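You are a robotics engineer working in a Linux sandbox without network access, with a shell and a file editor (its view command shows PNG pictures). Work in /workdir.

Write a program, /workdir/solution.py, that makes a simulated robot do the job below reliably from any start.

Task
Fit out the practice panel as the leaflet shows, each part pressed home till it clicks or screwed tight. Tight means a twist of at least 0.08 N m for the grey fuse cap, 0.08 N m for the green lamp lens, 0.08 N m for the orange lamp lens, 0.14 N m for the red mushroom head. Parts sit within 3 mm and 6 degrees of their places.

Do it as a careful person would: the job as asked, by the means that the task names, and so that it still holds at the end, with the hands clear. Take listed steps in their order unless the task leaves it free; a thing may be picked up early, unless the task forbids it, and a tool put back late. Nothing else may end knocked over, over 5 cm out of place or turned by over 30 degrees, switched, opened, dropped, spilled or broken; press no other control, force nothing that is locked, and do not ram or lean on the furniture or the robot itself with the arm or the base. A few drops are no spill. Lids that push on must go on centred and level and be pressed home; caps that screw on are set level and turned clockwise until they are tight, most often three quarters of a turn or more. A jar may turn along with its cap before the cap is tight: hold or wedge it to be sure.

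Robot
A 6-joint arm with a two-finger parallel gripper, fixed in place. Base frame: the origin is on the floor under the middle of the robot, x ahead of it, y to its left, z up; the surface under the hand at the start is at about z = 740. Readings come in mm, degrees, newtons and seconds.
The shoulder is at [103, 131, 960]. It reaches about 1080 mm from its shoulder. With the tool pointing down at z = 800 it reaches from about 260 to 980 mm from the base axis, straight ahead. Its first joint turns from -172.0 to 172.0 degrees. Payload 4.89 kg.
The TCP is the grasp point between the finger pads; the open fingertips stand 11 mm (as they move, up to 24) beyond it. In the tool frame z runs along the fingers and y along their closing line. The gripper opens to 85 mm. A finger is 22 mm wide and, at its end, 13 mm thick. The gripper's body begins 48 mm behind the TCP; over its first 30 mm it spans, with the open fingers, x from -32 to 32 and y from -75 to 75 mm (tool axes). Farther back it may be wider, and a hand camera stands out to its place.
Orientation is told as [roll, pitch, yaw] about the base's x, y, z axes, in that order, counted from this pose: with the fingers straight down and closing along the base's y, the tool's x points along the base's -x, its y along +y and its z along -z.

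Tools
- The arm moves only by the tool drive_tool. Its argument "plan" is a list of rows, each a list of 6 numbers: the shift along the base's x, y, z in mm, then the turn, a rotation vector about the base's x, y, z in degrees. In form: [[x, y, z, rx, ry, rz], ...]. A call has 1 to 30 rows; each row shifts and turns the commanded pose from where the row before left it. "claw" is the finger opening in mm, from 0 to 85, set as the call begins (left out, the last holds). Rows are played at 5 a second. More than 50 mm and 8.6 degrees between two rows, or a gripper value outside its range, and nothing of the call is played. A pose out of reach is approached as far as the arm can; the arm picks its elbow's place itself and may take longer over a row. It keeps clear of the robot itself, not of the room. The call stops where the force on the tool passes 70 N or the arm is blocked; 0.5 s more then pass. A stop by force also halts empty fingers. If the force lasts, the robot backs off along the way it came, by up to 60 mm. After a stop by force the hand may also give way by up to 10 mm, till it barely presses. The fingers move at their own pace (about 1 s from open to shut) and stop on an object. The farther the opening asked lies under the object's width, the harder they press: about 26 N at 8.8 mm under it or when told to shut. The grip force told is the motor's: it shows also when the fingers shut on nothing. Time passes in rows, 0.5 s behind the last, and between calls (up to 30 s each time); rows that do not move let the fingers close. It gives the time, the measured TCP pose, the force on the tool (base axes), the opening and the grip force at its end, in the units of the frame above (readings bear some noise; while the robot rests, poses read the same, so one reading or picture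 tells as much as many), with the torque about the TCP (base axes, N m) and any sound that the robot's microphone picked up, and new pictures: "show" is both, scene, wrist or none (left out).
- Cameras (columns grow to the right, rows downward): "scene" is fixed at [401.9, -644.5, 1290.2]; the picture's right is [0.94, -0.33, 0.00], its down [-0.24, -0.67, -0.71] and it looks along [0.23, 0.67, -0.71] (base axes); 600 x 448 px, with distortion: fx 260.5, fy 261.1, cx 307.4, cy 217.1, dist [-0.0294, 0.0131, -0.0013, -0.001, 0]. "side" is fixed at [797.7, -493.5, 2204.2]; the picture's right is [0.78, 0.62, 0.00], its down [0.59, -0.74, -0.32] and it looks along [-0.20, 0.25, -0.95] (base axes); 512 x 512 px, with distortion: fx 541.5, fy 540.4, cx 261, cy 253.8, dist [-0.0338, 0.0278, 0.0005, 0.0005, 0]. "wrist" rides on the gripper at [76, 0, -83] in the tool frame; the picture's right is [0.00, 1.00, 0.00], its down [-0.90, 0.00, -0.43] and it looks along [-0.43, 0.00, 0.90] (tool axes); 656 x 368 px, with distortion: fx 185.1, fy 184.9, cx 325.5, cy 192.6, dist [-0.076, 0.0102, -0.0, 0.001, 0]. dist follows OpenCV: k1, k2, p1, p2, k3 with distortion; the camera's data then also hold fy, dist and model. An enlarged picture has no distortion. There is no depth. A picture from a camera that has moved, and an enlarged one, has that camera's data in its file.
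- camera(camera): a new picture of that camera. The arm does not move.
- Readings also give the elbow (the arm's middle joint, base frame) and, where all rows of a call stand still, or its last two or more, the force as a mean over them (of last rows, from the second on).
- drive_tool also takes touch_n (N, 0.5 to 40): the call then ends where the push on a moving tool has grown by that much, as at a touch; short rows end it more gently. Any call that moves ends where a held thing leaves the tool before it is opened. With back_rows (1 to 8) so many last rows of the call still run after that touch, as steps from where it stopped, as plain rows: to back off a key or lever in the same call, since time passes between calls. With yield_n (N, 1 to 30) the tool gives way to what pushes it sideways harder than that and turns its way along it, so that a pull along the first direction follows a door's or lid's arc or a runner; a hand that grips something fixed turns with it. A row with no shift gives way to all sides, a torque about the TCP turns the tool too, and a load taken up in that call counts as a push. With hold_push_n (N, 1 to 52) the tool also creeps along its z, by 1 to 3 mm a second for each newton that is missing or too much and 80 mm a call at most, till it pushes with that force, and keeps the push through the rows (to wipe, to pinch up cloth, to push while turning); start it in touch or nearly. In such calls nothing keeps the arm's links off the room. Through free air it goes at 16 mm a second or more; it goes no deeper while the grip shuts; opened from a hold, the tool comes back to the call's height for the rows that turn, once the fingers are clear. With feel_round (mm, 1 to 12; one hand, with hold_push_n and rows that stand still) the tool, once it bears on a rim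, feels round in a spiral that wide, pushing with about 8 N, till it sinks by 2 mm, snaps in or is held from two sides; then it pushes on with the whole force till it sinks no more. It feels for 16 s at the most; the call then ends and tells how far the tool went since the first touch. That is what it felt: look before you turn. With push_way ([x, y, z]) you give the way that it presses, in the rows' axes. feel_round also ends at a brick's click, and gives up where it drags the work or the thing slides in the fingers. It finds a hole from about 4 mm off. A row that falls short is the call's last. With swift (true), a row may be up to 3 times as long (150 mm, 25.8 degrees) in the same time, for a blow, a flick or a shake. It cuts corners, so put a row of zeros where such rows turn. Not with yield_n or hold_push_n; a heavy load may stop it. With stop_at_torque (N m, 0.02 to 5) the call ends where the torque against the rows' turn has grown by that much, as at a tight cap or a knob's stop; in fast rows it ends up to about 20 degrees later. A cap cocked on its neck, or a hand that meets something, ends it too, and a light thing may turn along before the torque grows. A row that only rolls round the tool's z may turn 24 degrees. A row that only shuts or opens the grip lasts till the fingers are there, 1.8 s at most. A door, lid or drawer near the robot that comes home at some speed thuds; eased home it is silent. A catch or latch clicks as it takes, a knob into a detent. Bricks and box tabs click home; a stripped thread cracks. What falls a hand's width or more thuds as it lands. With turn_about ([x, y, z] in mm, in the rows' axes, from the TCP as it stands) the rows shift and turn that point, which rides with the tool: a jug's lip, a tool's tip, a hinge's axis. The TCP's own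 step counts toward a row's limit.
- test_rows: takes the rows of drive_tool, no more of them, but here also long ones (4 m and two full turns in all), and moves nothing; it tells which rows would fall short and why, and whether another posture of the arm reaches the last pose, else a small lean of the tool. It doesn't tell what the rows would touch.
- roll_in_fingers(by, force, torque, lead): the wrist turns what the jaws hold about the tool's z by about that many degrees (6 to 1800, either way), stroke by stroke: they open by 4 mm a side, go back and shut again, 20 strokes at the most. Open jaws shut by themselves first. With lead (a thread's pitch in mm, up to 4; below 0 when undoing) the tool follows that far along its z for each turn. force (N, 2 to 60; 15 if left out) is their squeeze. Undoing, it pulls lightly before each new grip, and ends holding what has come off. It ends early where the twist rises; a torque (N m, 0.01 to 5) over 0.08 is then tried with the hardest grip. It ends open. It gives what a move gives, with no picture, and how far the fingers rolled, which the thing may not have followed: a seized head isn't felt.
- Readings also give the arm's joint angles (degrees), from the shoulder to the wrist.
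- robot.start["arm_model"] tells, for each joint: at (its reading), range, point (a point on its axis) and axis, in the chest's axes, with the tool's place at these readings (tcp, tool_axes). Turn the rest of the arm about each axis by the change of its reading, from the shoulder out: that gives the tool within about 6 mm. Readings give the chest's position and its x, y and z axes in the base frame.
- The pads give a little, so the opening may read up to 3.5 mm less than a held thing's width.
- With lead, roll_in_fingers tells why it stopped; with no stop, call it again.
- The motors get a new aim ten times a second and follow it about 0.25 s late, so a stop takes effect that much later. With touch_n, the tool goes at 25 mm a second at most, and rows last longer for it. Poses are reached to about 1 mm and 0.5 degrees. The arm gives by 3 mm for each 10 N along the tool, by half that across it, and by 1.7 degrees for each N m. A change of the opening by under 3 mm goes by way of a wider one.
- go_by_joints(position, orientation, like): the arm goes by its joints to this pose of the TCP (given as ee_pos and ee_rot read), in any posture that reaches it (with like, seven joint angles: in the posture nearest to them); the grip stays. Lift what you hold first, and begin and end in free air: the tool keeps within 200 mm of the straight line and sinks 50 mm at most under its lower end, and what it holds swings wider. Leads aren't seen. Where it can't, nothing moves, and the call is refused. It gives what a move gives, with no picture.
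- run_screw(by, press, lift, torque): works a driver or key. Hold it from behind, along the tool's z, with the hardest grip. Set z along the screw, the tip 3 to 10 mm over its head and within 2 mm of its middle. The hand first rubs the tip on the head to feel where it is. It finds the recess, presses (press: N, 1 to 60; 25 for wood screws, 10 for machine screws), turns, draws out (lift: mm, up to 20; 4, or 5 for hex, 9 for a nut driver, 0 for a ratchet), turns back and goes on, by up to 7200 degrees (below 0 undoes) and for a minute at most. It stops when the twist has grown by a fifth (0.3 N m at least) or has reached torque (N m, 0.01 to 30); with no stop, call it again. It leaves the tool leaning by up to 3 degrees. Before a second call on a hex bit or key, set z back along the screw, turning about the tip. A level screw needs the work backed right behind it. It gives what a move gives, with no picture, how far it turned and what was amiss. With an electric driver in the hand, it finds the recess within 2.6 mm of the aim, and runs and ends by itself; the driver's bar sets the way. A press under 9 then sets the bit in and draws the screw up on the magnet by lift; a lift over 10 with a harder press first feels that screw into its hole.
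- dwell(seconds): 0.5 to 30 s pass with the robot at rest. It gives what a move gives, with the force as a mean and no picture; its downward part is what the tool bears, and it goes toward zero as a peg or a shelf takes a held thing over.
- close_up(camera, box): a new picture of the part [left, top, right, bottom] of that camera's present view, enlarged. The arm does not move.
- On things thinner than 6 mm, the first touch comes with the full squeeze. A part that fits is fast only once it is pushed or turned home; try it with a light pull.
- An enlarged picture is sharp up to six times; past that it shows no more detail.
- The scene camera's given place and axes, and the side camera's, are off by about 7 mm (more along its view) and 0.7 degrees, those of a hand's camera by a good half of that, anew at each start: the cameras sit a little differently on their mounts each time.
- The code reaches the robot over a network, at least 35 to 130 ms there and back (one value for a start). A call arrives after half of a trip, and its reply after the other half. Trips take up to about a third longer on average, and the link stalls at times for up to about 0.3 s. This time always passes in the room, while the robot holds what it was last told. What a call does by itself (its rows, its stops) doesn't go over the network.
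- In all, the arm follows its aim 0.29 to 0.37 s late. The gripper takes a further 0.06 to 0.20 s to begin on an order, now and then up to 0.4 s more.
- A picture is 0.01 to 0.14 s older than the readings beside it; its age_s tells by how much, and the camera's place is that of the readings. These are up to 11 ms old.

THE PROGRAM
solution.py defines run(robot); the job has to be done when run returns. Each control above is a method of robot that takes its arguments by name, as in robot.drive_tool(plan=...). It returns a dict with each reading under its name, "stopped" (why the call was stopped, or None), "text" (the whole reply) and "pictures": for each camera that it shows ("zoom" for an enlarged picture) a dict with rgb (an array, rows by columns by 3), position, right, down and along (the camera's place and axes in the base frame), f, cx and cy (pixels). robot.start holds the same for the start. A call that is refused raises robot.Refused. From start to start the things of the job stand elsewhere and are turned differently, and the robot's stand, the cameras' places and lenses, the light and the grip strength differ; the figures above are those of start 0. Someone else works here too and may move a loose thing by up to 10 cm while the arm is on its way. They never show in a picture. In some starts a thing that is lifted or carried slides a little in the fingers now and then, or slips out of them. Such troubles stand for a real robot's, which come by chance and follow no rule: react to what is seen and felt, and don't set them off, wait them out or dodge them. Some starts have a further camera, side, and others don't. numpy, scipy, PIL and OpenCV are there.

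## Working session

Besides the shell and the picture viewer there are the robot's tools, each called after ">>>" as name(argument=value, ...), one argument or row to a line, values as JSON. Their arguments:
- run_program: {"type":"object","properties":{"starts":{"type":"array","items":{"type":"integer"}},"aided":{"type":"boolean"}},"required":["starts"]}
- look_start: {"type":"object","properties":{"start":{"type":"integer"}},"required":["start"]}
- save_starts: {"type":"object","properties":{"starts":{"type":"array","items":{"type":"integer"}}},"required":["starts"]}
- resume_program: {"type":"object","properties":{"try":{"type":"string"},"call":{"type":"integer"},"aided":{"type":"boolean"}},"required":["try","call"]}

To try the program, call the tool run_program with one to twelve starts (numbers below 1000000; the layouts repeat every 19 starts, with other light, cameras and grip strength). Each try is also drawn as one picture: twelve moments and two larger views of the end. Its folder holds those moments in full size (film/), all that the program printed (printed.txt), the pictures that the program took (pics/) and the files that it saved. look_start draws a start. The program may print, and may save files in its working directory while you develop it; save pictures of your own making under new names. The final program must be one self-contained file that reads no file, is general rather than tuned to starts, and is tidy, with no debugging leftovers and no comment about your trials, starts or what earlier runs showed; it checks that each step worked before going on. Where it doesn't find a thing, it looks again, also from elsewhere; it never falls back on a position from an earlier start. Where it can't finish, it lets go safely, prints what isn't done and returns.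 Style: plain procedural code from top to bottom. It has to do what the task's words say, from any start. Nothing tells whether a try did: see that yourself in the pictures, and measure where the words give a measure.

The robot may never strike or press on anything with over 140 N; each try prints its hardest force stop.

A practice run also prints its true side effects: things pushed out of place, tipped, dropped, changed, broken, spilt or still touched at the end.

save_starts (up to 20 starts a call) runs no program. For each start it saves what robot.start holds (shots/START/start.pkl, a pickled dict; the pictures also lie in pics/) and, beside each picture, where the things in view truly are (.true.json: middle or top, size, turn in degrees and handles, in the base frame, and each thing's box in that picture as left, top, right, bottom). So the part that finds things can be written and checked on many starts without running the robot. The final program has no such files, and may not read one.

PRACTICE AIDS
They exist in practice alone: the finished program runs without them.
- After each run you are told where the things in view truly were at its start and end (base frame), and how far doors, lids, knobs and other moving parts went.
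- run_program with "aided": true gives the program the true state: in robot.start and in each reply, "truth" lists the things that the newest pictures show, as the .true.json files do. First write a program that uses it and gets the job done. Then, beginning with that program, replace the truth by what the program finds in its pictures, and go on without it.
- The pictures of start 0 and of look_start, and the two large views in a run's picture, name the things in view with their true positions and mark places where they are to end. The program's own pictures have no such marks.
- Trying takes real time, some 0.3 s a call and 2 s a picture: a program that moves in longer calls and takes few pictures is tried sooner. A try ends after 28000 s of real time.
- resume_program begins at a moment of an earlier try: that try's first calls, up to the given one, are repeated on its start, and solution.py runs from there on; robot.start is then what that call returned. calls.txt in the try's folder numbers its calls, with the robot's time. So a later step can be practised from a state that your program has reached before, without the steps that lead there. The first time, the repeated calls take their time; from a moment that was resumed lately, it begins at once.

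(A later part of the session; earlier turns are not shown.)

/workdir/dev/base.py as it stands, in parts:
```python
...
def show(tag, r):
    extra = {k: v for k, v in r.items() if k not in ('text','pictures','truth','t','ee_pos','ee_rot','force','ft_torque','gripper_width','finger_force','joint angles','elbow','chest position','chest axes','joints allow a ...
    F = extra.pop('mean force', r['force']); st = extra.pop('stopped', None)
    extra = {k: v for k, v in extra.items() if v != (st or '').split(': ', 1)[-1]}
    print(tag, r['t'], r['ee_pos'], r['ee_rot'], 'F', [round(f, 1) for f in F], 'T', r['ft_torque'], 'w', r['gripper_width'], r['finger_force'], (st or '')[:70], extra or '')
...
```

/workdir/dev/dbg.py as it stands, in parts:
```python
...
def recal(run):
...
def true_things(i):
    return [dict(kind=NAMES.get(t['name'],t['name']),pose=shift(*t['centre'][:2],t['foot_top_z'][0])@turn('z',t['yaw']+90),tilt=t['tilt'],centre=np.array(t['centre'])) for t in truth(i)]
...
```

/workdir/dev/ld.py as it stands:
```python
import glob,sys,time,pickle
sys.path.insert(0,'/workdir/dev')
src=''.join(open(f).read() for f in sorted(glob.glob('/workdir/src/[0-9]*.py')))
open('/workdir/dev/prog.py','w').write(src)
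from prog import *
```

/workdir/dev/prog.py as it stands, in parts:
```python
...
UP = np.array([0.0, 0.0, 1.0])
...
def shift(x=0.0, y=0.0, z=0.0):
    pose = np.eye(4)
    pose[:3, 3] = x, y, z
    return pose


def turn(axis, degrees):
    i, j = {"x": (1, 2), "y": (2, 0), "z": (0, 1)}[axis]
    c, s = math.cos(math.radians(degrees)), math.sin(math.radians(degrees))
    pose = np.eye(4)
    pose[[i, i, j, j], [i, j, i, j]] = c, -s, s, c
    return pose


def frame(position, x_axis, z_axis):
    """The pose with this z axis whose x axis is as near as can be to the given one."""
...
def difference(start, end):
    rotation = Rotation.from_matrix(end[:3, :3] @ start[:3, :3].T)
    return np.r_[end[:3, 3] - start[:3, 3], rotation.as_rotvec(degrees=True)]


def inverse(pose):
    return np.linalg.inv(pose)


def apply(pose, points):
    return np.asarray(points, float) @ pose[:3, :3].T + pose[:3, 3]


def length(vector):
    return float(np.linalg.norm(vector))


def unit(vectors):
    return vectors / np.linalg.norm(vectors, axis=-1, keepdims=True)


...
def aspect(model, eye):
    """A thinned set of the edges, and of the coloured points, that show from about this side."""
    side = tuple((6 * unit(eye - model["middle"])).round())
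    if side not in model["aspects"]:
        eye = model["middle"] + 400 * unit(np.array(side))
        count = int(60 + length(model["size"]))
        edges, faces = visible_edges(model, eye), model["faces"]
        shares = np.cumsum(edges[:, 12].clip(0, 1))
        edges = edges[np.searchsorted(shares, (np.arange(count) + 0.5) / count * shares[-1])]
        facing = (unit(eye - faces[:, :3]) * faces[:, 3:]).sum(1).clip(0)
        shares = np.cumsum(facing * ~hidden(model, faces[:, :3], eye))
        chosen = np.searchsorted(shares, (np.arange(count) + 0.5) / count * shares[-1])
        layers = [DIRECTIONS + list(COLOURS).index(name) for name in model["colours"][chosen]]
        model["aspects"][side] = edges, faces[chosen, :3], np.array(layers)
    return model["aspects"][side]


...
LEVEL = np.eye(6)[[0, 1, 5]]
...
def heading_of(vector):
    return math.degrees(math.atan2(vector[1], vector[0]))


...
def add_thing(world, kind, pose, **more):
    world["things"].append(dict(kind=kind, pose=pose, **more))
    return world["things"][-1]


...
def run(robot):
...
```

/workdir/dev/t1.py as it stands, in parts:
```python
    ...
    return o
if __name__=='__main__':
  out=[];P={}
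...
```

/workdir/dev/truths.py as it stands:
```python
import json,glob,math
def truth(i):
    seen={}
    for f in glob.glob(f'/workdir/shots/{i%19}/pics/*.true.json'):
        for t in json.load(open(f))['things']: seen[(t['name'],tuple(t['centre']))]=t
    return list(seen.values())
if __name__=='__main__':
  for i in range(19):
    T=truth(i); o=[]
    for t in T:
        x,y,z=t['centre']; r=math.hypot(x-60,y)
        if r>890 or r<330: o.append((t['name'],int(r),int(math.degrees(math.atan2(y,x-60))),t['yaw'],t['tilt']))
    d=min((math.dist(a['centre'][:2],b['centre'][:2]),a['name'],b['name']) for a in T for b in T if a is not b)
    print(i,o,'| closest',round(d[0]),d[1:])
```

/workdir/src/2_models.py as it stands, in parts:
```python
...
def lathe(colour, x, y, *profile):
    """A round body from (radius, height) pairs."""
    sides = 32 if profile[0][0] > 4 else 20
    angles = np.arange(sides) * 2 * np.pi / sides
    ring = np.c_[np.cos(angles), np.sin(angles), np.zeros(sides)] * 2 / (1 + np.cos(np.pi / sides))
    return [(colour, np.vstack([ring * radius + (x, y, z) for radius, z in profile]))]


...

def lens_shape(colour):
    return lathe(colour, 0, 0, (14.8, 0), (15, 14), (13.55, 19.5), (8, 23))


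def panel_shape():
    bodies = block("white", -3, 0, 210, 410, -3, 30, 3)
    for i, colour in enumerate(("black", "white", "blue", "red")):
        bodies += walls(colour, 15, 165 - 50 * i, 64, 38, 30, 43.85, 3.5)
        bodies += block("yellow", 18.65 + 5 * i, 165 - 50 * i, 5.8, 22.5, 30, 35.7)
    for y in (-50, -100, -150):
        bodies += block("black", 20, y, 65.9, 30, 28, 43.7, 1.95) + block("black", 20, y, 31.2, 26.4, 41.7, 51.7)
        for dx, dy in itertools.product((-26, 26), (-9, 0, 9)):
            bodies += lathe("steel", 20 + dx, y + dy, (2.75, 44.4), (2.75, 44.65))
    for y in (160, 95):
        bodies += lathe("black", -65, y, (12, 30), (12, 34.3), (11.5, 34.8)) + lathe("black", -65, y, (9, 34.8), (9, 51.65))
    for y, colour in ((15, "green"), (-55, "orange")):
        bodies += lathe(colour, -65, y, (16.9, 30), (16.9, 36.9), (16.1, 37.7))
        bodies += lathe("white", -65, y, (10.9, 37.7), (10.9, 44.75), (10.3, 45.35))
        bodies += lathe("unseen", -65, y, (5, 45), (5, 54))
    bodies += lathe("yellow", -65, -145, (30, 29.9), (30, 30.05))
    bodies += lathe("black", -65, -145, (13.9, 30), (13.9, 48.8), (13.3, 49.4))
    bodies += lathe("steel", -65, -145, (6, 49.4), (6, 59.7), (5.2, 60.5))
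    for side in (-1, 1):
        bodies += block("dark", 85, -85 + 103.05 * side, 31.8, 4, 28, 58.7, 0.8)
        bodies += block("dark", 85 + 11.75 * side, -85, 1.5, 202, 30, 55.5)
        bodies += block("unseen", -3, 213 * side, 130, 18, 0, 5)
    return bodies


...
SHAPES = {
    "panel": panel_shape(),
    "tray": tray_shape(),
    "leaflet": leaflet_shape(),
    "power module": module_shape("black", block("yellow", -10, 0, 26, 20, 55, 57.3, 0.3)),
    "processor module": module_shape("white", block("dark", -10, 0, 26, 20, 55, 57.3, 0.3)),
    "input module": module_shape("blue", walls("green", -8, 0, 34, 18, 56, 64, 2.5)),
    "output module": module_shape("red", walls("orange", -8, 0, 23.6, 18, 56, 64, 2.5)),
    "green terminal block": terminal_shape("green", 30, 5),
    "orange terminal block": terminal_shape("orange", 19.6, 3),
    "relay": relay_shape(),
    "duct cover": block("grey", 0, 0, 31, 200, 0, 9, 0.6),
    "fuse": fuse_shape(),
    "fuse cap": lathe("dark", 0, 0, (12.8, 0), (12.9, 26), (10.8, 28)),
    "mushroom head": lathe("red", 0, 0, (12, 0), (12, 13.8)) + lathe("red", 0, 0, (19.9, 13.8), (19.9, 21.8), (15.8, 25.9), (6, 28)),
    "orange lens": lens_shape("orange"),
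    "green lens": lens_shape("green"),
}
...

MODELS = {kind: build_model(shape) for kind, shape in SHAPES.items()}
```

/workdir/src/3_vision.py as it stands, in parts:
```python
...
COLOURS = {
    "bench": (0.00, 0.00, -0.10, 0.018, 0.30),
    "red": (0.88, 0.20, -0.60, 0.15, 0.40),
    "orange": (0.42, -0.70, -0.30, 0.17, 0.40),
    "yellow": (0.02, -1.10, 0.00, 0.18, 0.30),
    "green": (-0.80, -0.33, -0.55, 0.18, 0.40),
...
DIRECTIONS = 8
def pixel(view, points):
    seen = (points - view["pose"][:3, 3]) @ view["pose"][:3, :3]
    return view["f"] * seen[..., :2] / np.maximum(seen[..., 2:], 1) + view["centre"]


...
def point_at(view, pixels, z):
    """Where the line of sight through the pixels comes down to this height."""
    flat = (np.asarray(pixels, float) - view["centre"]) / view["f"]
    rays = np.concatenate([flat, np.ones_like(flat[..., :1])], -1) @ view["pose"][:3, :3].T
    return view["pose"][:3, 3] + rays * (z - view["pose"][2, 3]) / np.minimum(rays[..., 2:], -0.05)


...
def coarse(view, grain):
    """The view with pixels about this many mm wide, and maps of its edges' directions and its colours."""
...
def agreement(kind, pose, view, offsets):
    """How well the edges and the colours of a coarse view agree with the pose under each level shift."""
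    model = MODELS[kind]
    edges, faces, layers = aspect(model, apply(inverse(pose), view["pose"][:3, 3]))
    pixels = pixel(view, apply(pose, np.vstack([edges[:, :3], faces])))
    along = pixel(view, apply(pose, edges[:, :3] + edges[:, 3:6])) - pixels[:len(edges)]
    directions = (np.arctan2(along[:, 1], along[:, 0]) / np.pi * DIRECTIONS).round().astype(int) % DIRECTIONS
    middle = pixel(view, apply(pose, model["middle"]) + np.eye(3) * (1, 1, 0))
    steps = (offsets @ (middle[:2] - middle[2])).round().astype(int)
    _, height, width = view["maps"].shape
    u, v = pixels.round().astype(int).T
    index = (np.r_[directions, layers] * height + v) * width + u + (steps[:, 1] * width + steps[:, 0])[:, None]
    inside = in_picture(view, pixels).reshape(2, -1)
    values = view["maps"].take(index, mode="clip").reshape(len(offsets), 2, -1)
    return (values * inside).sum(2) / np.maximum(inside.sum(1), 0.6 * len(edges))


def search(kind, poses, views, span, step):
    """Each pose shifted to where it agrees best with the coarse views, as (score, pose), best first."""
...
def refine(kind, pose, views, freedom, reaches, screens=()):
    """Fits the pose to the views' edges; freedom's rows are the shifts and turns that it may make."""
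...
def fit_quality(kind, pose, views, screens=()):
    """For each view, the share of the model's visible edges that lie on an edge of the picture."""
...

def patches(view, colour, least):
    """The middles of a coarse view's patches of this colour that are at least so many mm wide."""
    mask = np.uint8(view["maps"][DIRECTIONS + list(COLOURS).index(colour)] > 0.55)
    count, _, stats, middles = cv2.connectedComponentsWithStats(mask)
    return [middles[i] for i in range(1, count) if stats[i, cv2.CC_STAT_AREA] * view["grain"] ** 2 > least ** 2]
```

View /workdir/pics/a.png

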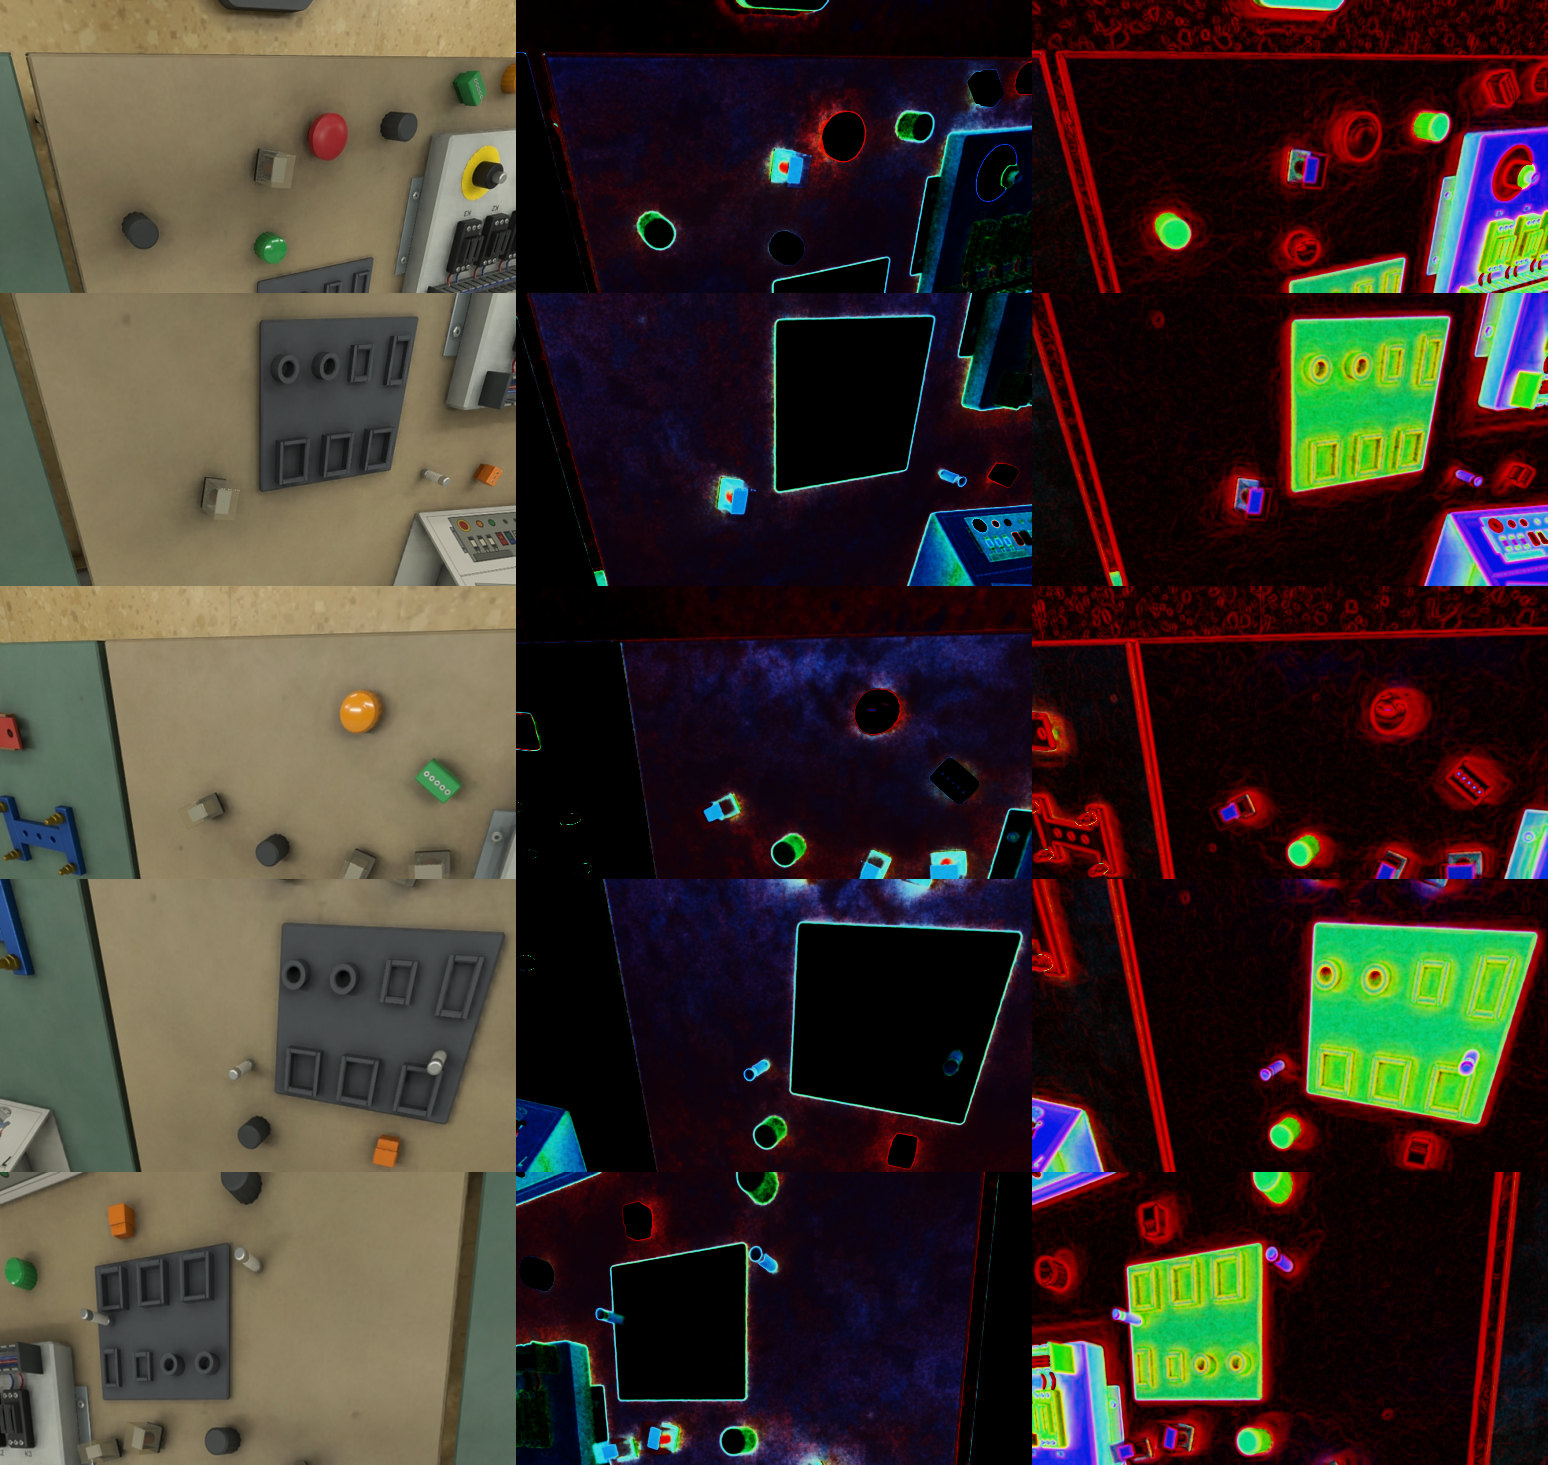

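```bash
cd /workdir; python3 - <<'E'
s=open('src/3_vision.py').read()
a=s.index('def patches(')
s=s[:a]+'''def looks_alike(first, second):
    a, b = np.array(COLOURS.get(first, COLOURS["steel"])), np.array(COLOURS[second])
    return first == "paper" or length(a[:2] - b[:2]) < 2 * (a[3] + b[3]) and abs(a[2] - b[2]) < 0.62


def patches(view, colour, least, known=()):
    """The middles of a coarse view's patches of this colour, at least so many mm wide, that the known things don't explain."""
    mask = np.uint8(view["maps"][DIRECTIONS + list(COLOURS).index(colour)] > 0.55)
    for thing in known:
        for name, corners in SHAPES[thing["kind"]]:
            pixels = pixel(view, apply(thing["pose"], corners))
            if looks_alike(name, colour) and abs(pixels).max() < 1e4:
                outline = cv2.convexHull(pixels.round().astype(np.int32))
                cv2.polylines(cv2.fillConvexPoly(mask, outline, 0), [outline], True, 0, 3)
    _, _, stats, middles = cv2.connectedComponentsWithStats(cv2.morphologyEx(mask, cv2.MORPH_OPEN, np.ones((3, 3), np.uint8)))
    return middles[1:][stats[1:, cv2.CC_STAT_AREA] * view["grain"] ** 2 > least ** 2]


'''
open('src/3_vision.py','w').write(s)

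s=open('src/2_models.py').read()
s=s.replace('''MODELS = {kind''','''DOWN, ON_END, ON_SIDE, UPSIDE_DOWN = (0, 0, -1), (1, 0, 0), (0, 1, 0), (0, 0, 1)
MODULE = {"turns": 1, "rests": (DOWN, ON_END, ON_SIDE, (-1, 0, 0), (0, -1, 0), UPSIDE_DOWN), "patch": 18}
BOX = {"turns": 2, "rests": (DOWN, ON_END, ON_SIDE, UPSIDE_DOWN), "patch": 7}
ROUND = {"turns": 0, "rests": (DOWN, ON_END, UPSIDE_DOWN), "patch": 11}

# turns: how often a part looks the same in a full turn (0: round). rests: the sides that it can lie on.
# colour, patch: it shows as a patch of this colour, at least this wide.
PARTS = {
    "tray": dict(turns=1, rests=(DOWN,), colour="dark", patch=70),
    "power module": dict(MODULE, colour="black"),
    "processor module": dict(MODULE, colour="white"),
    "input module": dict(MODULE, colour="blue"),
    "output module": dict(MODULE, colour="red"),
    "green terminal block": dict(BOX, colour="green"),
    "orange terminal block": dict(BOX, colour="orange"),
    "relay": dict(BOX, colour="veiled steel"),
    "duct cover": dict(BOX, colour="grey", rests=(DOWN,), patch=35),
    "fuse": dict(ROUND, colour="white", rests=(DOWN, ON_END), patch=5),
    "fuse cap": dict(ROUND, colour="dark"),
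    "mushroom head": dict(ROUND, colour="red", rests=(DOWN, ON_END, (0.868, 0, -0.497), UPSIDE_DOWN)),
    "orange lens": dict(ROUND, colour="orange"),
    "green lens": dict(ROUND, colour="green"),
}
MODELS = {kind''')
open('src/2_models.py','w').write(s)
E
cat > src/6_finding.py <<'E'
# ---------------------------------------------------------------- finding the parts

def resting(kind, side):
    """The part's pose when it lies on this side, its middle over the origin."""
    model = MODELS[kind]
    up = -np.array(side, float)
    pose = inverse(frame(model["middle"], np.array([1.0, 0, 0]) if abs(up[0]) < 0.5 else UP, up))
    return shift(z=-apply(pose, model["corners"])[:, 2].min()) @ pose


def headings(kind, side, step):
    """The turns about the vertical that need trying, so close that no corner moves more than step mm."""
    period = 360
    if abs(side[2]) == 1:
        period = 360 / PARTS[kind]["turns"] if PARTS[kind]["turns"] else 1
    radius = np.linalg.norm(apply(resting(kind, side), MODELS[kind]["corners"])[:, :2], axis=1).max()
    return np.linspace(0, period, math.ceil(math.radians(period) * radius / step), endpoint=False)


def middle_of(thing):
    return apply(thing["pose"], MODELS[thing["kind"]]["middle"])


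def ground_under(world, point):
    """The height of the bench, the tray or the panel's face under the point."""
    for thing in world["things"]:
        if thing["kind"] in ("panel", "tray") and thing["pose"] is not None:
            box = SHAPES[thing["kind"]][0][1]
            if (abs(apply(inverse(thing["pose"]), point) - box.mean(0))[:2] < np.ptp(box, axis=0)[:2] / 2).all():
                return world["bench"] + box[:, 2].max()
    return world["bench"]


def spots_for(world, kind, views, known):
    """Places on the ground where patches of the part's colour show."""
    spots, rise = [], min(MODELS[kind]["middle"][2] * 1.3, 35)
    for view in views:
        for middle in patches(view, PARTS[kind]["colour"], PARTS[kind]["patch"], known):
            for height in (0, 6, 30):
                spot = point_at(view, middle, world["bench"] + height + rise) - rise * UP
                x, y, _ = apply(inverse(world["panel"]["pose"]), spot)
                if abs(ground_under(world, spot) - spot[2]) < 1 and -300 < x < 520 and abs(y) < 700:
                    if all(length(spot - other) > 6 + length(MODELS[kind]["size"]) / 10 for other in spots):
                        spots.append(spot)
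    return spots


def showing(views, point, margin, most):
    """The views that have the point well inside, those with the most room round it first."""
    def room(view):
        return min(*pixel(view, point), *(view["rgb"].shape[1::-1] - pixel(view, point))) * view["grain"]

    return sorted((view for view in views if room(view) > margin), key=room, reverse=True)[:most]


def rating(kind, pose, views, known):
    """How well a pose explains the views, by the edges and by the colours, from 0 to 1."""
    edges = np.mean(fit_quality(kind, pose, views, known))
    colours = np.mean([agreement(kind, pose, view, np.zeros((1, 2)))[0, 1] for view in views])
    return math.sqrt(edges * colours)


def match_at(world, kind, spot, views, known):
    """The best (rating, pose) for the part near a spot, on whichever side it lies."""
    size = length(MODELS[kind]["size"])
    views = showing(views, spot + MODELS[kind]["middle"], 8, 3)
    if not views:
        return 0.0, None
    grain = max(0.9, size / 65)
    rough, fine = [coarse(view, grain) for view in views], [coarse(view, 0.6) for view in views]
    found = []
    for side in PARTS[kind]["rests"]:
        poses = [shift(*spot) @ turn("z", yaw) @ resting(kind, side) for yaw in headings(kind, side, 3.5 * grain)]
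        found += search(kind, poses, rough, 9 + size / 4, 2 * grain)[:2]
    best, top = (0.0, None), max(score for score, _ in found)
    for score, pose in found:
        if score > max(0.3, 0.85 * top):
            level = shift(z=ground_under(world, apply(pose, MODELS[kind]["middle"])) - spot[2]) @ pose
            pose = refine(kind, refine(kind, level, rough, LEVEL, (3,), known), fine, LEVEL, (3, 2), known)
            best = max(best, (rating(kind, pose, fine, known), pose), key=lambda entry: entry[0])
    return best


def overlap(first, second):
    """Whether two parts would have to pass through each other."""
    return any((abs(apply(inverse(b["pose"]), middle_of(a)) - MODELS[b["kind"]]["middle"]) < MODELS[b["kind"]]["size"] / 2 + 2).all()
               for a, b in ((first, second), (second, first)))


def find_parts(world, views, wanted):
    """Gives each of the wanted things that the views show its pose."""
    known = [thing for thing in world["things"] if thing["pose"] is not None]
    loose = [thing for thing in known if thing["kind"] in PARTS and thing["kind"] != "tray"]
    matches = []
    for kind in dict.fromkeys(thing["kind"] for thing in wanted):
        for spot in spots_for(world, kind, [coarse(view, 0.9) for view in views], known):
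            score, pose = match_at(world, kind, spot, views, known)
            matches.append({"kind": kind, "pose": pose, "score": score})
    for match in sorted(matches, key=lambda entry: -entry["score"]):
        thing = next((t for t in wanted if t["kind"] == match["kind"] and t["pose"] is None), None)
        if thing and match["score"] > 0.5 and not any(overlap(match, other) for other in loose):
            thing["pose"] = match["pose"]
            loose.append(thing)
    return matches


def find_leaflet(world, views):
    """The leaflet's pose, looked for behind the panel."""
    panel, rough = world["panel"]["pose"], [coarse(view, 2.5) for view in views]
    poses = [panel @ shift(x, y) @ turn("z", yaw) for x in range(160, 340, 40) for y in range(-160, 170, 40) for yaw in range(-24, 25, 2)]
    score, pose = search("leaflet", poses, rough, 20, 4)[0]
    return refine("leaflet", pose, rough, LEVEL, (4, 2)), score


E
cat > dev/t5.py <<'E'
from dbg import *
KINDS=['power module','processor module','input module','output module','green terminal block','orange terminal block']+['relay']*3+['duct cover','fuse','fuse','fuse cap','fuse cap','mushroom head','orange lens','green lens']
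def report(w,i,M):
    T=true_things(i)
    def err(m):
        c=[t for t in T if t['kind']==m['kind']]
        if not c or m['pose'] is None: return -1,0
        t=min(c,key=lambda t:length(t['centre']-middle_of(m))); k=PARTS[m['kind']]['turns']
        dy=(heading_of(m['pose'][:3,0])-heading_of(t['pose'][:3,0])+180/k)%(360/k)-180/k if k else 0
        return length((t['centre']-middle_of(m))[:2]),dy if t['tilt']<5 else 99
    for k in dict.fromkeys(KINDS):
        ms=sorted([m for m in M if m['kind']==k and m['pose'] is not None],key=lambda m:-m['score'])
        good=[m for m in ms if any(t['pose'] is m['pose'] for t in w['things'])]
        bad=[m for m in ms if all(length(middle_of(m)-middle_of(g))>12 for g in good)]
        print(' ',k[:12],len([m for m in M if m['kind']==k]),['%.2f e%.1f y%.0f up%.0f'%(m['score'],*err(m),m['pose'][2,2]) for m in good],'MISSING' if len(good)<KINDS.count(k) else '',[(round(m['score'],2),*middle_of(m)[:2].round().astype(int).tolist()) for m in bad[:2]])
if __name__=='__main__':
  for r in sys.argv[1:]:
    i=int(r.split('start')[1]); D=recal(r); w=D['world']; w['things']=w['things'][:1]; t=time.time()
    P,s=find_leaflet(w,D['over']); add_thing(w,'leaflet',P); print('leaflet',difference(np.eye(4),inverse(w['panel']['pose'])@P),s,time.time()-t)
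    tr=add_thing(w,'tray',None); M=find_parts(w,D['survey'],[tr]); print('tray',[round(m['score'],2) for m in M],time.time()-t)
    M=find_parts(w,D['survey'],[add_thing(w,k,None) for k in KINDS]); print(time.time()-t); report(w,i,M)
E
python3 dev/t5.py 011_start0 011_start3
```

```text
leaflet [240.74  -5.65   0.     0.     0.    -6.38] 0.6993371825637388 2.3979461193084717
tray [0.65] 10.19463586807251
220.1567897796631
  power module 20 ['0.66 e0.3 y-0 up1']  [(0.48, 523, 184), (0.41, 532, 162)]
  processor mo 21 ['0.76 e0.9 y0 up1']  [(0.61, 995, 657), (0.57, 493, 746)]
  input module 9 ['0.76 e0.9 y0 up1']  [(0.6, 545, 661), (0.41, 544, -668)]
  output modul 5 ['0.72 e1.0 y1 up1']  [(0.3, 395, -325)]
  green termin 7 ['0.79 e0.3 y0 up1']  [(0.61, 500, -383), (0.45, 496, -372)]
  orange termi 5 ['0.76 e0.9 y-1 up1']  [(0.58, 355, -63), (0.57, 356, -71)]
  relay 46 ['0.78 e1.0 y-0 up1', '0.76 e0.5 y-1 up1', '0.70 e1.0 y-0 up1']  [(0.46, 655, 180), (0.45, 655, 180)]
  duct cover 9 ['0.83 e-1.0 y0 up1']  [(0.58, 461, 720), (0.58, 461, 720)]
  fuse 42 ['0.73 e0.8 y0 up1', '0.72 e0.5 y0 up1']  [(0.7, 489, 685), (0.64, 781, 222)]
  fuse cap 69 ['0.81 e0.7 y0 up1', '0.80 e0.4 y0 up1']  [(0.7, 509, -71), (0.68, 553, -72)]
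  mushroom hea 4 ['0.88 e0.5 y0 up1']  [(0.54, 419, 358), (0.53, 418, 333)]
  orange lens 5 ['0.74 e0.9 y0 up1']  [(0.45, 690, -91), (0.25, 427, 346)]
  green lens 6 ['0.83 e0.3 y0 up1']  [(0.57, 361, -142)]
leaflet [254.31 -57.54   0.     0.     0.     1.99] 0.681831084924852 1.644550085067749
tray [0.0, 0.59, 0.61] 10.808342695236206
212.48196601867676
  power module 22 ['0.65 e0.8 y0 up1']  [(0.39, 412, 553), (0.39, 411, 553)]
  processor mo 12 ['0.78 e1.0 y1 up1']  [(0.61, 859, 488), (0.57, 377, 1231)]
  input module 9 ['0.73 e0.7 y-1 up1']  [(0.51, 50, 962), (0.42, 308, 694)]
  output modul 6 ['0.73 e1.1 y-0 up1']  [(0.34, 527, 231), (0.34, 523, 232)]
  green termin 6 ['0.76 e0.7 y0 up1']  [(0.6, 709, 481), (0.59, 712, 480)]
  orange termi 7 ['0.80 e0.0 y99 up0']  [(0.57, 628, 133), (0.55, 628, 129)]
  relay 41 ['0.74 e1.2 y1 up1', '0.71 e0.4 y-2 up1', '0.67 e0.3 y-1 up1']  [(0.42, 544, 640), (0.4, 60, 706)]
  duct cover 9 ['0.87 e-1.0 y0 up1']  [(0.62, 916, 531), (0.61, -25, 932)]
  fuse 36 ['0.78 e0.4 y0 up1', '0.77 e147.2 y0 up0']  [(0.7, 563, 646), (0.69, 897, 251)]
  fuse cap 62 ['0.81 e0.9 y0 up-1', '0.73 e0.6 y0 up-1']  [(0.71, 553, 381), (0.71, 553, 381)]
  mushroom hea 7 ['0.83 e0.4 y0 up1']  [(0.62, 201, 771), (0.62, 197, 772)]
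  orange lens 7 ['0.75 e0.5 y0 up1']  [(0.49, 837, 393), (0.49, 832, 393)]
  green lens 5 ['0.80 e0.6 y0 up1']  [(0.56, 610, 208), (0.25, 305, 698)]
```

```bash
cd /workdir; python3 - <<'E'
s=open('src/3_vision.py').read()
a=s.index('def looks_alike(')
s=s[:a]+'''def looks_alike(first, second):
    a, b = np.array(COLOURS.get(first, COLOURS["steel"])), np.array(COLOURS[second])
    return first == "paper" or length(a[:2] - b[:2]) < 2 * (a[3] + b[3]) and abs(a[2] - b[2]) < 0.62


def covered(view, things, colour=None, rim=0.0):
    """The pixels on the things, or up to rim mm from them; with a colour, only on their bodies that look like it."""
    mask = np.zeros(view["rgb"].shape[:2], np.uint8)
    for thing in things:
        for name, corners in SHAPES[thing["kind"]]:
            if colour is None or looks_alike(name, colour):
                pixels = pixel(view, apply(thing["pose"], corners))
                if abs(pixels).max() < 1e4:
                    cv2.fillConvexPoly(mask, cv2.convexHull(pixels.round().astype(np.int32)), 1)
    return cv2.dilate(mask, np.ones((2 * round(rim / view["grain"]) + 1,) * 2, np.uint8)) > 0


def colour_map(view, colour):
    return view["maps"][DIRECTIONS + list(COLOURS).index(colour)]


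def patches(view, colour, least, known=()):
    """The middles of a coarse view's patches of this colour, at least so many mm wide, that the known things don't explain."""
    mask = np.uint8((colour_map(view, colour) > 0.55) & ~covered(view, known, colour, 2))
    _, _, stats, middles = cv2.connectedComponentsWithStats(cv2.morphologyEx(mask, cv2.MORPH_OPEN, np.ones((3, 3), np.uint8)))
    return middles[1:][stats[1:, cv2.CC_STAT_AREA] * view["grain"] ** 2 > least ** 2]


'''
s=s.replace('(6 * unit(eye','(5 * unit(eye')
open('src/3_vision.py','w').write(s)

s=open('src/2_models.py').read()
s=s.replace('''def lens_shape(colour):
    return lathe(colour, 0, 0, (14.8, 0), (15, 14), (13.55, 19.5), (8, 23))
''','''def cap_shape(colour, bore, *profile):
    return lathe(colour, 0, 0, *profile) + lathe(colour, 0, 0, (bore, -0.05), (bore, 0.05))


def lens_shape(colour):
    return cap_shape(colour, 11.5, (14.8, 0), (15, 14), (13.55, 19.5), (8, 23))


def mushroom_shape():
    return cap_shape("red", 6.5, (12, 0), (12, 13.8)) + lathe("red", 0, 0, (19.9, 13.8), (19.9, 21.8), (15.8, 25.9), (6, 28))
''')
s=s.replace('lathe("dark", 0, 0, (12.8, 0), (12.9, 26), (10.8, 28))','cap_shape("dark", 9.5, (12.8, 0), (12.9, 26), (10.8, 28))')
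s=s.replace('''lathe("red", 0, 0, (12, 0), (12, 13.8)) + lathe("red", 0, 0, (19.9, 13.8), (19.9, 21.8), (15.8, 25.9), (6, 28)),''','mushroom_shape(),')
a=s.index('PARTS = {'); b=s.index('MODELS = {kind')
s=s[:a]+'''PARTS = {
    "tray": dict(turns=1, rests=(DOWN,), colour="dark", patch=70),
    "input module": dict(MODULE, colour="blue"),
    "output module": dict(MODULE, colour="red"),
    "power module": dict(MODULE, colour="black"),
    "processor module": dict(MODULE, colour="white"),
    "duct cover": dict(BOX, colour="grey", rests=(DOWN,), patch=35),
    "mushroom head": dict(ROUND, colour="red", rests=(DOWN, ON_END, (0.868, 0, -0.497), UPSIDE_DOWN)),
    "orange lens": dict(ROUND, colour="orange"),
    "green lens": dict(ROUND, colour="green"),
    "green terminal block": dict(BOX, colour="green"),
    "orange terminal block": dict(BOX, colour="orange"),
    "fuse cap": dict(ROUND, colour="dark"),
    "relay": dict(BOX, colour="veiled steel"),
    "fuse": dict(ROUND, colour="white", rests=(DOWN, ON_END), patch=5),
}
'''+s[b:]
s=s.replace('''    for y in (160, 95):
        bodies += lathe("black", -65, y, (12, 30), (12, 34.3), (11.5, 34.8)) + lathe("black", -65, y, (9, 34.8), (9, 51.65))''','''    for y in (160, 95):
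        bodies += lathe("black", -65, y, (12, 30), (12, 34.3), (11.5, 34.8)) + lathe("black", -65, y, (9, 34.8), (9, 51.65))
        bodies += lathe("black", -65, y, (5.5, 51.6), (5.5, 51.7))''')
open('src/2_models.py','w').write(s)

s=open('src/6_finding.py').read()
a=s.index('def spots_for'); b=s.index('def showing')
s=s[:a]+'''def spots_for(world, kind, views, known, grounds):
    """Places on the bench, or on grounds this high over it, where patches of the part's colour show."""
    spots, rise = [], min(MODELS[kind]["middle"][2] * 1.3, 35)
    for view in views:
        near_bench = cv2.blur(colour_map(view, "bench"), (round(PARTS[kind]["patch"] * 2 + 70),) * 2) > 0.06
        for middle, height in itertools.product(patches(view, PARTS[kind]["colour"], PARTS[kind]["patch"], known), grounds):
            spot = point_at(view, middle, world["bench"] + height + rise) - rise * UP
            if abs(ground_under(world, spot) - spot[2]) < 1 and (height or near_bench[int(middle[1]), int(middle[0])]):
                if all(length(spot - other) > 6 + length(MODELS[kind]["size"]) / 10 for other in spots):
                    spots.append(spot)
    return spots


'''+s[b:]
a=s.index('def rating'); b=s.index('def find_leaflet')
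s=s[:a]+'''def rating(kind, pose, views, known):
    """How well a pose explains coarse views, from 0 to 1: by its edges, its colours, and its colour's ending with it."""
    thing, colour, scores = {"kind": kind, "pose": pose}, PARTS[kind]["colour"], []
    for view, edges in zip(views, fit_quality(kind, pose, views, known)):
        ring = covered(view, [thing], rim=4) & ~covered(view, [thing], rim=1.3)
        spill = ((colour_map(view, colour) > 0.55) & ring & ~covered(view, known, colour, 2)).sum() / max(ring.sum(), 1)
        scores.append(math.sqrt(edges * agreement(kind, pose, view, np.zeros((1, 2)))[0, 1]) * (1 - spill))
    return float(np.mean(scores))


def sunk_into(kind, pose, known):
    """Whether a part at this pose would be deep in one of the known things."""
    model = MODELS[kind]
    core = apply(pose, model["middle"] + 0.55 * (model["corners"] - model["middle"]))
    core = np.vstack([core, core.mean(0)])
    for thing in known:
        points = apply(inverse(thing["pose"]), core)
        for planes, middle, radius in MODELS[thing["kind"]]["solids"]:
            if length(points[-1] - middle) < radius + length(model["size"]) and ((points @ planes[:, :3].T + planes[:, 3]).max(1) < -1).any():
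                return True
    return False


def match_at(world, kind, spot, views, known):
    """The best (rating, pose) for the part near a spot, on whichever side it lies."""
    size = length(MODELS[kind]["size"])
    views = showing(views, spot + MODELS[kind]["middle"], 8, 3)
    if not views:
        return 0.0, None
    grain = max(0.9, min(size / 65, 2))
    rough, fine = [coarse(view, grain) for view in views], [coarse(view, 0.6) for view in views]
    found = []
    for side in PARTS[kind]["rests"]:
        poses = [shift(*spot) @ turn("z", yaw) @ resting(kind, side) for yaw in headings(kind, side, 3.5 * grain)]
        favour = 1.0 if side == DOWN else 0.95
        found += [(score * favour, favour, pose) for score, pose in search(kind, poses, rough, 9 + size / 5, 2 * grain)[:2]]
    found = sorted((entry for entry in found if not sunk_into(kind, entry[2], known)), key=lambda entry: -entry[0])
    best = (0.0, None)
    for score, favour, pose in found[:4]:
        if score > max(0.35, 0.88 * found[0][0]):
            pose = shift(z=ground_under(world, apply(pose, MODELS[kind]["middle"])) - spot[2]) @ pose
            pose = refine(kind, refine(kind, pose, rough, LEVEL, (3,)), fine, LEVEL, (3, 2), known)
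            best = max(best, (favour * rating(kind, pose, fine, known), pose), key=lambda entry: entry[0])
    return best


def placed_things(world):
    return [thing for thing in world["things"] if thing["pose"] is not None]


def find_parts(world, views, wanted, grounds=(0, 6)):
    """Gives each of the wanted things that the views show its pose: big things first, and sure matches before unsure ones."""
    matches = []

    def accept(least):
        for match in sorted(matches, key=lambda entry: -entry["score"]):
            thing = next((t for t in wanted if t["kind"] == match["kind"] and t["pose"] is None), None)
            if thing and match["score"] > least and not sunk_into(match["kind"], match["pose"], placed_things(world)):
                thing["pose"] = match["pose"]

    for kind in PARTS:
        if any(thing["kind"] == kind for thing in wanted):
            known = placed_things(world)
            for spot in spots_for(world, kind, [coarse(view, 0.9) for view in views], known, grounds):
                score, pose = match_at(world, kind, spot, views, known)
                matches.append({"kind": kind, "pose": pose, "score": score})
            accept(0.58)
    accept(0.45)
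    return matches


'''+s[b:]
open('src/6_finding.py','w').write(s)
E
python3 -m cProfile -s cumtime dev/t5.py 011_start0 011_start3 > /tmp/o.txt; head -32 /tmp/o.txt; grep prog.py /tmp/o.txt | head -22
```

```text
leaflet [240.74  -5.65   0.     0.     0.    -6.38] 0.6993371825637388 2.691436767578125
tray [0.66] 14.12793254852295
141.35251879692078
  power module 16 ['0.65 e0.2 y-0 up1']  []
  processor mo 16 ['0.76 e0.9 y0 up1']  [(0.35, 761, 408), (0.32, 763, 329)]
  input module 3 ['0.76 e0.9 y0 up1']  []
  output modul 5 ['0.72 e1.0 y1 up1']  []
  green termin 1 ['0.79 e0.3 y0 up1']  []
  orange termi 1 ['0.75 e0.9 y-0 up1']  []
  relay 38 ['0.77 e0.9 y-0 up1', '0.75 e0.5 y-1 up1', '0.70 e1.0 y0 up1']  []
  duct cover 8 ['0.83 e-1.0 y0 up1']  [(0.43, 461, 720), (0.43, 461, 728)]
  fuse 24 ['0.73 e0.8 y0 up1', '0.72 e0.6 y0 up1']  [(0.15, 863, 232), (0.13, 455, 648)]
  fuse cap 15 ['0.81 e0.7 y0 up1', '0.79 e0.4 y0 up1']  [(0.28, 461, 248)]
  mushroom hea 2 ['0.88 e0.5 y0 up1']  []
  orange lens 3 ['0.74 e0.9 y0 up1']  [(0.46, 696, -84)]
  green lens 2 ['0.83 e0.3 y0 up1']  [(0.51, 361, -143)]
leaflet [254.31 -57.54   0.     0.     0.     1.99] 0.681831084924852 1.842392921447754
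tray [0.0, 0.57, 0.65] 13.840387344360352
119.11895370483398
  power module 18 ['0.66 e0.8 y-0 up1']  [(0.2, 398, 1211)]
  processor mo 9 ['0.77 e0.9 y1 up1']  [(0.49, 383, 1223), (0.3, 321, 771)]
  input module 3 ['0.72 e0.7 y-1 up1']  [(0.31, 314, 692)]
  output modul 6 ['0.74 e1.1 y-0 up1']  [(0.3, 526, 229), (0.29, 518, 237)]
  green termin 1 ['0.76 e0.7 y0 up1']  []
  orange termi 2 ['0.77 e0.0 y99 up0']  []
  relay 30 ['0.74 e1.2 y1 up1', '0.70 e0.4 y-1 up1', '0.65 e0.3 y-0 up1']  []
  duct cover 7 ['0.87 e-1.0 y0 up1']  [(0.48, 370, 1295), (0.4, -19, 927)]
  fuse 16 ['0.76 e0.4 y0 up1', '0.68 e0.9 y0 up1']  []
  fuse cap 12 ['0.77 e0.6 y0 up1', '0.69 e0.7 y0 up1']  [(0.25, 297, 569), (0.23, 295, 569)]
  mushroom hea 1 ['0.83 e0.4 y0 up1']  []
  orange lens 4 ['0.74 e0.4 y0 up1']  [(0.5, 836, 393), (0.5, 836, 393)]
  green lens 2 ['0.80 e0.6 y0 up1']  [(0.53, 611, 208)]
        4    0.049    0.012  255.936   63.984 prog.py:941(find_parts)
      249    0.834    0.003  243.098    0.976 prog.py:914(match_at)
      945    2.470    0.003  147.845    0.156 prog.py:418(search)
    89270   43.990    0.000  140.125    0.002 prog.py:401(agreement)
      452    0.031    0.000   37.348    0.083 prog.py:464(refine)
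    23024   22.426    0.001   36.852    0.002 prog.py:360(hidden)
     1706   14.923    0.009   36.616    0.021 prog.py:339(coarse)
     2220    1.537    0.001   31.675    0.014 prog.py:429(trace)
     2345    0.019    0.000   21.815    0.009 prog.py:467(<genexpr>)
    89270    3.282    0.000   20.319    0.000 prog.py:384(aspect)
      225    0.183    0.001   14.327    0.064 prog.py:891(rating)
   366935   13.854    0.000   13.854    0.000 prog.py:305(pixel)
    35668    0.636    0.000   12.787    0.000 prog.py:839(resting)
      225    0.026    0.000    9.960    0.044 prog.py:478(fit_quality)
     5455    1.101    0.000    9.749    0.002 prog.py:374(visible_edges)
   159115    0.511    0.000    9.631    0.000 prog.py:65(inverse)
   533458    8.784    0.000    9.177    0.000 prog.py:69(apply)
    35668    0.841    0.000    8.971    0.000 prog.py:38(frame)
    19729    0.520    0.000    8.508    0.000 prog.py:469(errors)
   192284    1.497    0.000    5.863    0.000 prog.py:77(unit)
     2166    0.522    0.000    5.683    0.003 prog.py:493(covered)
     1810    0.835    0.000    5.343    0.003 prog.py:901(sunk_into)
```

```bash
cd /workdir; python3 - <<'E'
s=open('src/3_vision.py').read()
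a=s.index('def patches(')
s=s[:a]+'''def patches(view, colour, least, explained=False):
    """The middles of a coarse view's patches of this colour that are at least so many mm wide, leaving out explained pixels."""
    mask = np.uint8((colour_map(view, colour) > 0.55) & np.logical_not(explained))
    _, _, stats, middles = cv2.connectedComponentsWithStats(cv2.morphologyEx(mask, cv2.MORPH_OPEN, np.ones((3, 3), np.uint8)))
    return middles[1:][stats[1:, cv2.CC_STAT_AREA] * view["grain"] ** 2 > least ** 2]


'''
s=s.replace('''    values = view["maps"].take(index, mode="clip").reshape(len(offsets), 2, -1)
    return (values * inside).sum(2) / np.maximum(inside.sum(1), 0.6 * len(edges))''','''    values = view["maps"].take(index, mode="clip").reshape(len(offsets), 2, -1)
    return np.einsum("ijk,jk->ij", values, np.float32(inside)) / np.maximum(inside.sum(1), 0.6 * len(edges))''')
open('src/3_vision.py','w').write(s)
s=open('src/6_finding.py').read()
a=s.index('def spots_for'); b=s.index('def showing')
s=s[:a]+'''def spots_for(world, kind, views, known, grounds):
    """Places on the bench, or on the things named as grounds, where patches of the part's colour show."""
    colour, least = PARTS[kind]["colour"], PARTS[kind]["patch"]
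    spots, rise = [], min(MODELS[kind]["middle"][2] * 1.3, 35)
    heights = [0] + [SHAPES[name][0][1][:, 2].max() for name in grounds]
    for view in views:
        near_bench = cv2.blur(colour_map(view, "bench"), (2 * least + 70,) * 2) > 0.06
        explained = covered(view, known, colour, 2) | covered(view, [t for t in known if t["kind"] not in grounds], rim=2)
        for middle, height in itertools.product(patches(view, colour, least, explained), heights):
            spot = point_at(view, middle, world["bench"] + height + rise) - rise * UP
            if abs(ground_under(world, spot) - spot[2]) < 1 and (height or near_bench[int(middle[1]), int(middle[0])]):
                if all(length(spot - other) > 6 + length(MODELS[kind]["size"]) / 10 for other in spots):
                    spots.append(spot)
    return spots


'''+s[b:]
s=s.replace('grounds=(0, 6)','grounds=("tray",)')
s=s.replace('''        poses = [shift(*spot) @ turn("z", yaw) @ resting(kind, side) for''','''        rest = resting(kind, side)
        poses = [shift(*spot) @ turn("z", yaw) @ rest for''')
open('src/6_finding.py','w').write(s)
E
python3 dev/t5.py 011_start0 | cut -c1-100
```

```text
leaflet [240.74  -5.65   0.     0.     0.    -6.38] 0.6993371386092436 1.9762418270111084
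tray [0.66] 11.69605827331543
121.58197283744812
  power module 13 ['0.65 e0.2 y-0 up1']  []
  processor mo 16 ['0.76 e0.9 y0 up1']  [(0.35, 761, 408), (0.32, 763, 329)]
  input module 3 ['0.76 e0.9 y0 up1']  []
  output modul 5 ['0.72 e1.0 y1 up1']  []
  green termin 1 ['0.79 e0.3 y0 up1']  []
  orange termi 1 ['0.75 e0.9 y-0 up1']  []
  relay 27 ['0.77 e0.9 y-0 up1', '0.75 e0.5 y-1 up1', '0.70 e1.0 y0 up1']  []
  duct cover 7 ['0.83 e-1.0 y0 up1']  [(0.43, 461, 720), (0.43, 461, 728)]
  fuse 20 ['0.73 e0.8 y0 up1', '0.72 e0.6 y0 up1']  [(0.15, 863, 232), (0.13, 455, 648)]
  fuse cap 8 ['0.81 e0.7 y0 up1', '0.79 e0.4 y0 up1']  []
  mushroom hea 2 ['0.88 e0.5 y0 up1']  []
  orange lens 3 ['0.74 e0.9 y0 up1']  [(0.46, 696, -84)]
  green lens 2 ['0.83 e0.3 y0 up1']  [(0.51, 361, -143)]
```

```bash
cd /workdir; cat > dev/t6.py <<'E'
from t5 import *
D=recal('011_start0'); w=D['world']; w['things']=w['things'][:1]
P,s=find_leaflet(w,D['over']); add_thing(w,'leaflet',P)
t=time.time(); V=[coarse(v,.9) for v in D['survey']]; print(time.time()-t)
for k in ('power module','processor module','relay','fuse'):
    t=time.time(); S=spots_for(w,k,V,w['things'],()); print(k,time.time()-t,[tuple(s[:2].round().astype(int).tolist()) for s in S])
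import cProfile
cProfile.run("for s in S[:10]: match_at(w,'processor module',s,D['survey'],w['things'])",sort='tottime')
E
python3 dev/t6.py | head -24 | cut -c1-700; nproc; python3 -c "
import numpy as np,time
a=np.random.rand(300,3);R=np.eye(3)
t=time.time()
for i in range(20000): a@R
print((time.time()-t)/20000*1e6,'us')"; env | grep -i thread
```

```text
5.61583948135376
power module 0.18373394012451172 [(392, -257), (455, -519), (392, -235), (455, -497), (570, 333), (392, -210), (555, -257), (314, 413), (554, 359), (733, 382), (579, 364), (576, 347), (732, 358), (569, -358), (637, -336), (639, -358), (635, -293), (638, -310), (631, -250), (569, -402), (640, -394), (637, -375), (859, -575)]
processor module 0.20082759857177734 [(305, -397), (393, -236), (314, 429), (742, 350), (675, 190), (742, 388), (747, 303), (660, -448), (828, -309), (765, 243), (804, 245), (762, 342), (872, 229), (1017, 646), (862, 628), (761, 385)]
relay 0.20049357414245605 [(418, -393), (345, -256), (362, -295), (401, -246), (370, -156), (595, 351), (316, 144), (320, 440), (441, 348), (672, 193), (609, 369), (602, 330), (548, 339), (535, 267), (546, 316), (679, -171), (652, 188), (663, 53), (826, -307), (549, 278), (677, 171), (664, 41), (531, -357), (527, -304), (525, -289), (535, -273), (545, -385), (662, -439), (677, -183), (715, -575), (898, -575), (861, -574), (844, -575), (831, -319), (749, 287), (776, 447), (779, 384), (746, 386), (749, 310), (744, 447)]
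fuse 0.21091723442077637 [(304, -391), (421, -384), (394, -237), (406, -381), (590, 385), (531, -336), (441, 642), (441, 618), (313, 422), (748, 342), (679, 178), (574, 308), (573, 344), (748, 392), (538, -225), (679, -171), (687, -193), (663, 53), (673, 42), (838, -322), (675, 188), (754, 317), (683, -182), (798, 243), (537, -358), (537, -277), (537, -244), (667, -449), (537, -296), (836, -309), (822, -321), (766, 254), (806, 256), (763, 344), (877, 227), (1019, 160), (866, 629), (762, 379)]
         1229505 function calls (1229344 primitive calls) in 21.421 seconds

   Ordered by: internal time

   ncalls  tottime  percall  cumtime  percall filename:lineno(function)
    61432    4.530    0.000    4.530    0.000 {method 'reduce' of 'numpy.ufunc' objects}
       40    3.865    0.097    8.831    0.221 prog.py:339(coarse)
     5778    2.292    0.000   10.105    0.002 prog.py:401(agreement)
     5874    2.073    0.000    2.073    0.000 {method 'take' of 'numpy.ndarray' objects}
     1000    1.304    0.001    2.095    0.002 prog.py:360(hidden)
    20270    0.932    0.000    0.932    0.000 prog.py:305(pixel)
    31858    0.566    0.000    0.567    0.000 {built-in method numpy.array}
    22919    0.539    0.000    2.502    0.000 _linalg.py:2623(norm)
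    26380    0.499    0.000    0.521    0.000 prog.py:69(apply)
     5778    0.451    0.000    0.451    0.000 {built-in method numpy._core._multiarray_umath.c_einsum}
     5778    0.352    0.000    2.405    0.000 prog.py:384(aspect)
     6563    0.275    0.000    0.360    0.000 _index_tricks_impl.py:344(__getitem__)
     6253    0.235    0.000    0.434    0.000 _linalg.py:557(inv)
      240    0.233    0.001    0.233    0.001 {GaussianBlur}
2
4.308950901031494 usTraceback (most recent call last):
  File "/workdir/dev/t6.py", line 8, in <module>
    cProfile.run("for s in S[:10]: match_at(w,'processor module',s,D['survey'],w['things'])",sort='tottime')
    ~~~~~~~~~~~~^^^^^^^^^^^^^^^^^^^^^^^^^^^^^^^^^^^^^^^^^^^^^^^^^^^^^^^^^^^^^^^^^^^^^^^^^^^^^^^^^^^^^^^^^^^^
    return _pyprofile._Utils(Profile).run(statement, filename, sort)
           ~~~~~~~~~~~~~~~~~~~~~~~~~~~~~~^^^^^^^^^^^^^^^^^^^^^^^^^^^
    self._show(prof, filename, sort)
    ~~~~~~~~~~^^^^^^^^^^^^^^^^^^^^^^
    prof.print_stats(sort)
    ~~~~~~~~~~~~~~~~^^^^^^
    pstats.Stats(self).strip_dirs().sort_stats(*sort).print_stats()
    ~~~~~~~~~~~~~~~~~~~~~~~~~~~~~~~~~~~~~~~~~~~~~~~~~~~~~~~~~~~~~^^
    self.print_line(func)
    ~~~~~~~~~~~~~~~^^^^^^
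    print(f8(tt/nc), end=' ', file=self.stream)
    ~~~~~^^^^^^^^^^^^^^^^^^^^^^^^^^^^^^^^^^^^^^
BrokenPipeError: [Errno 32] Broken pipe
```

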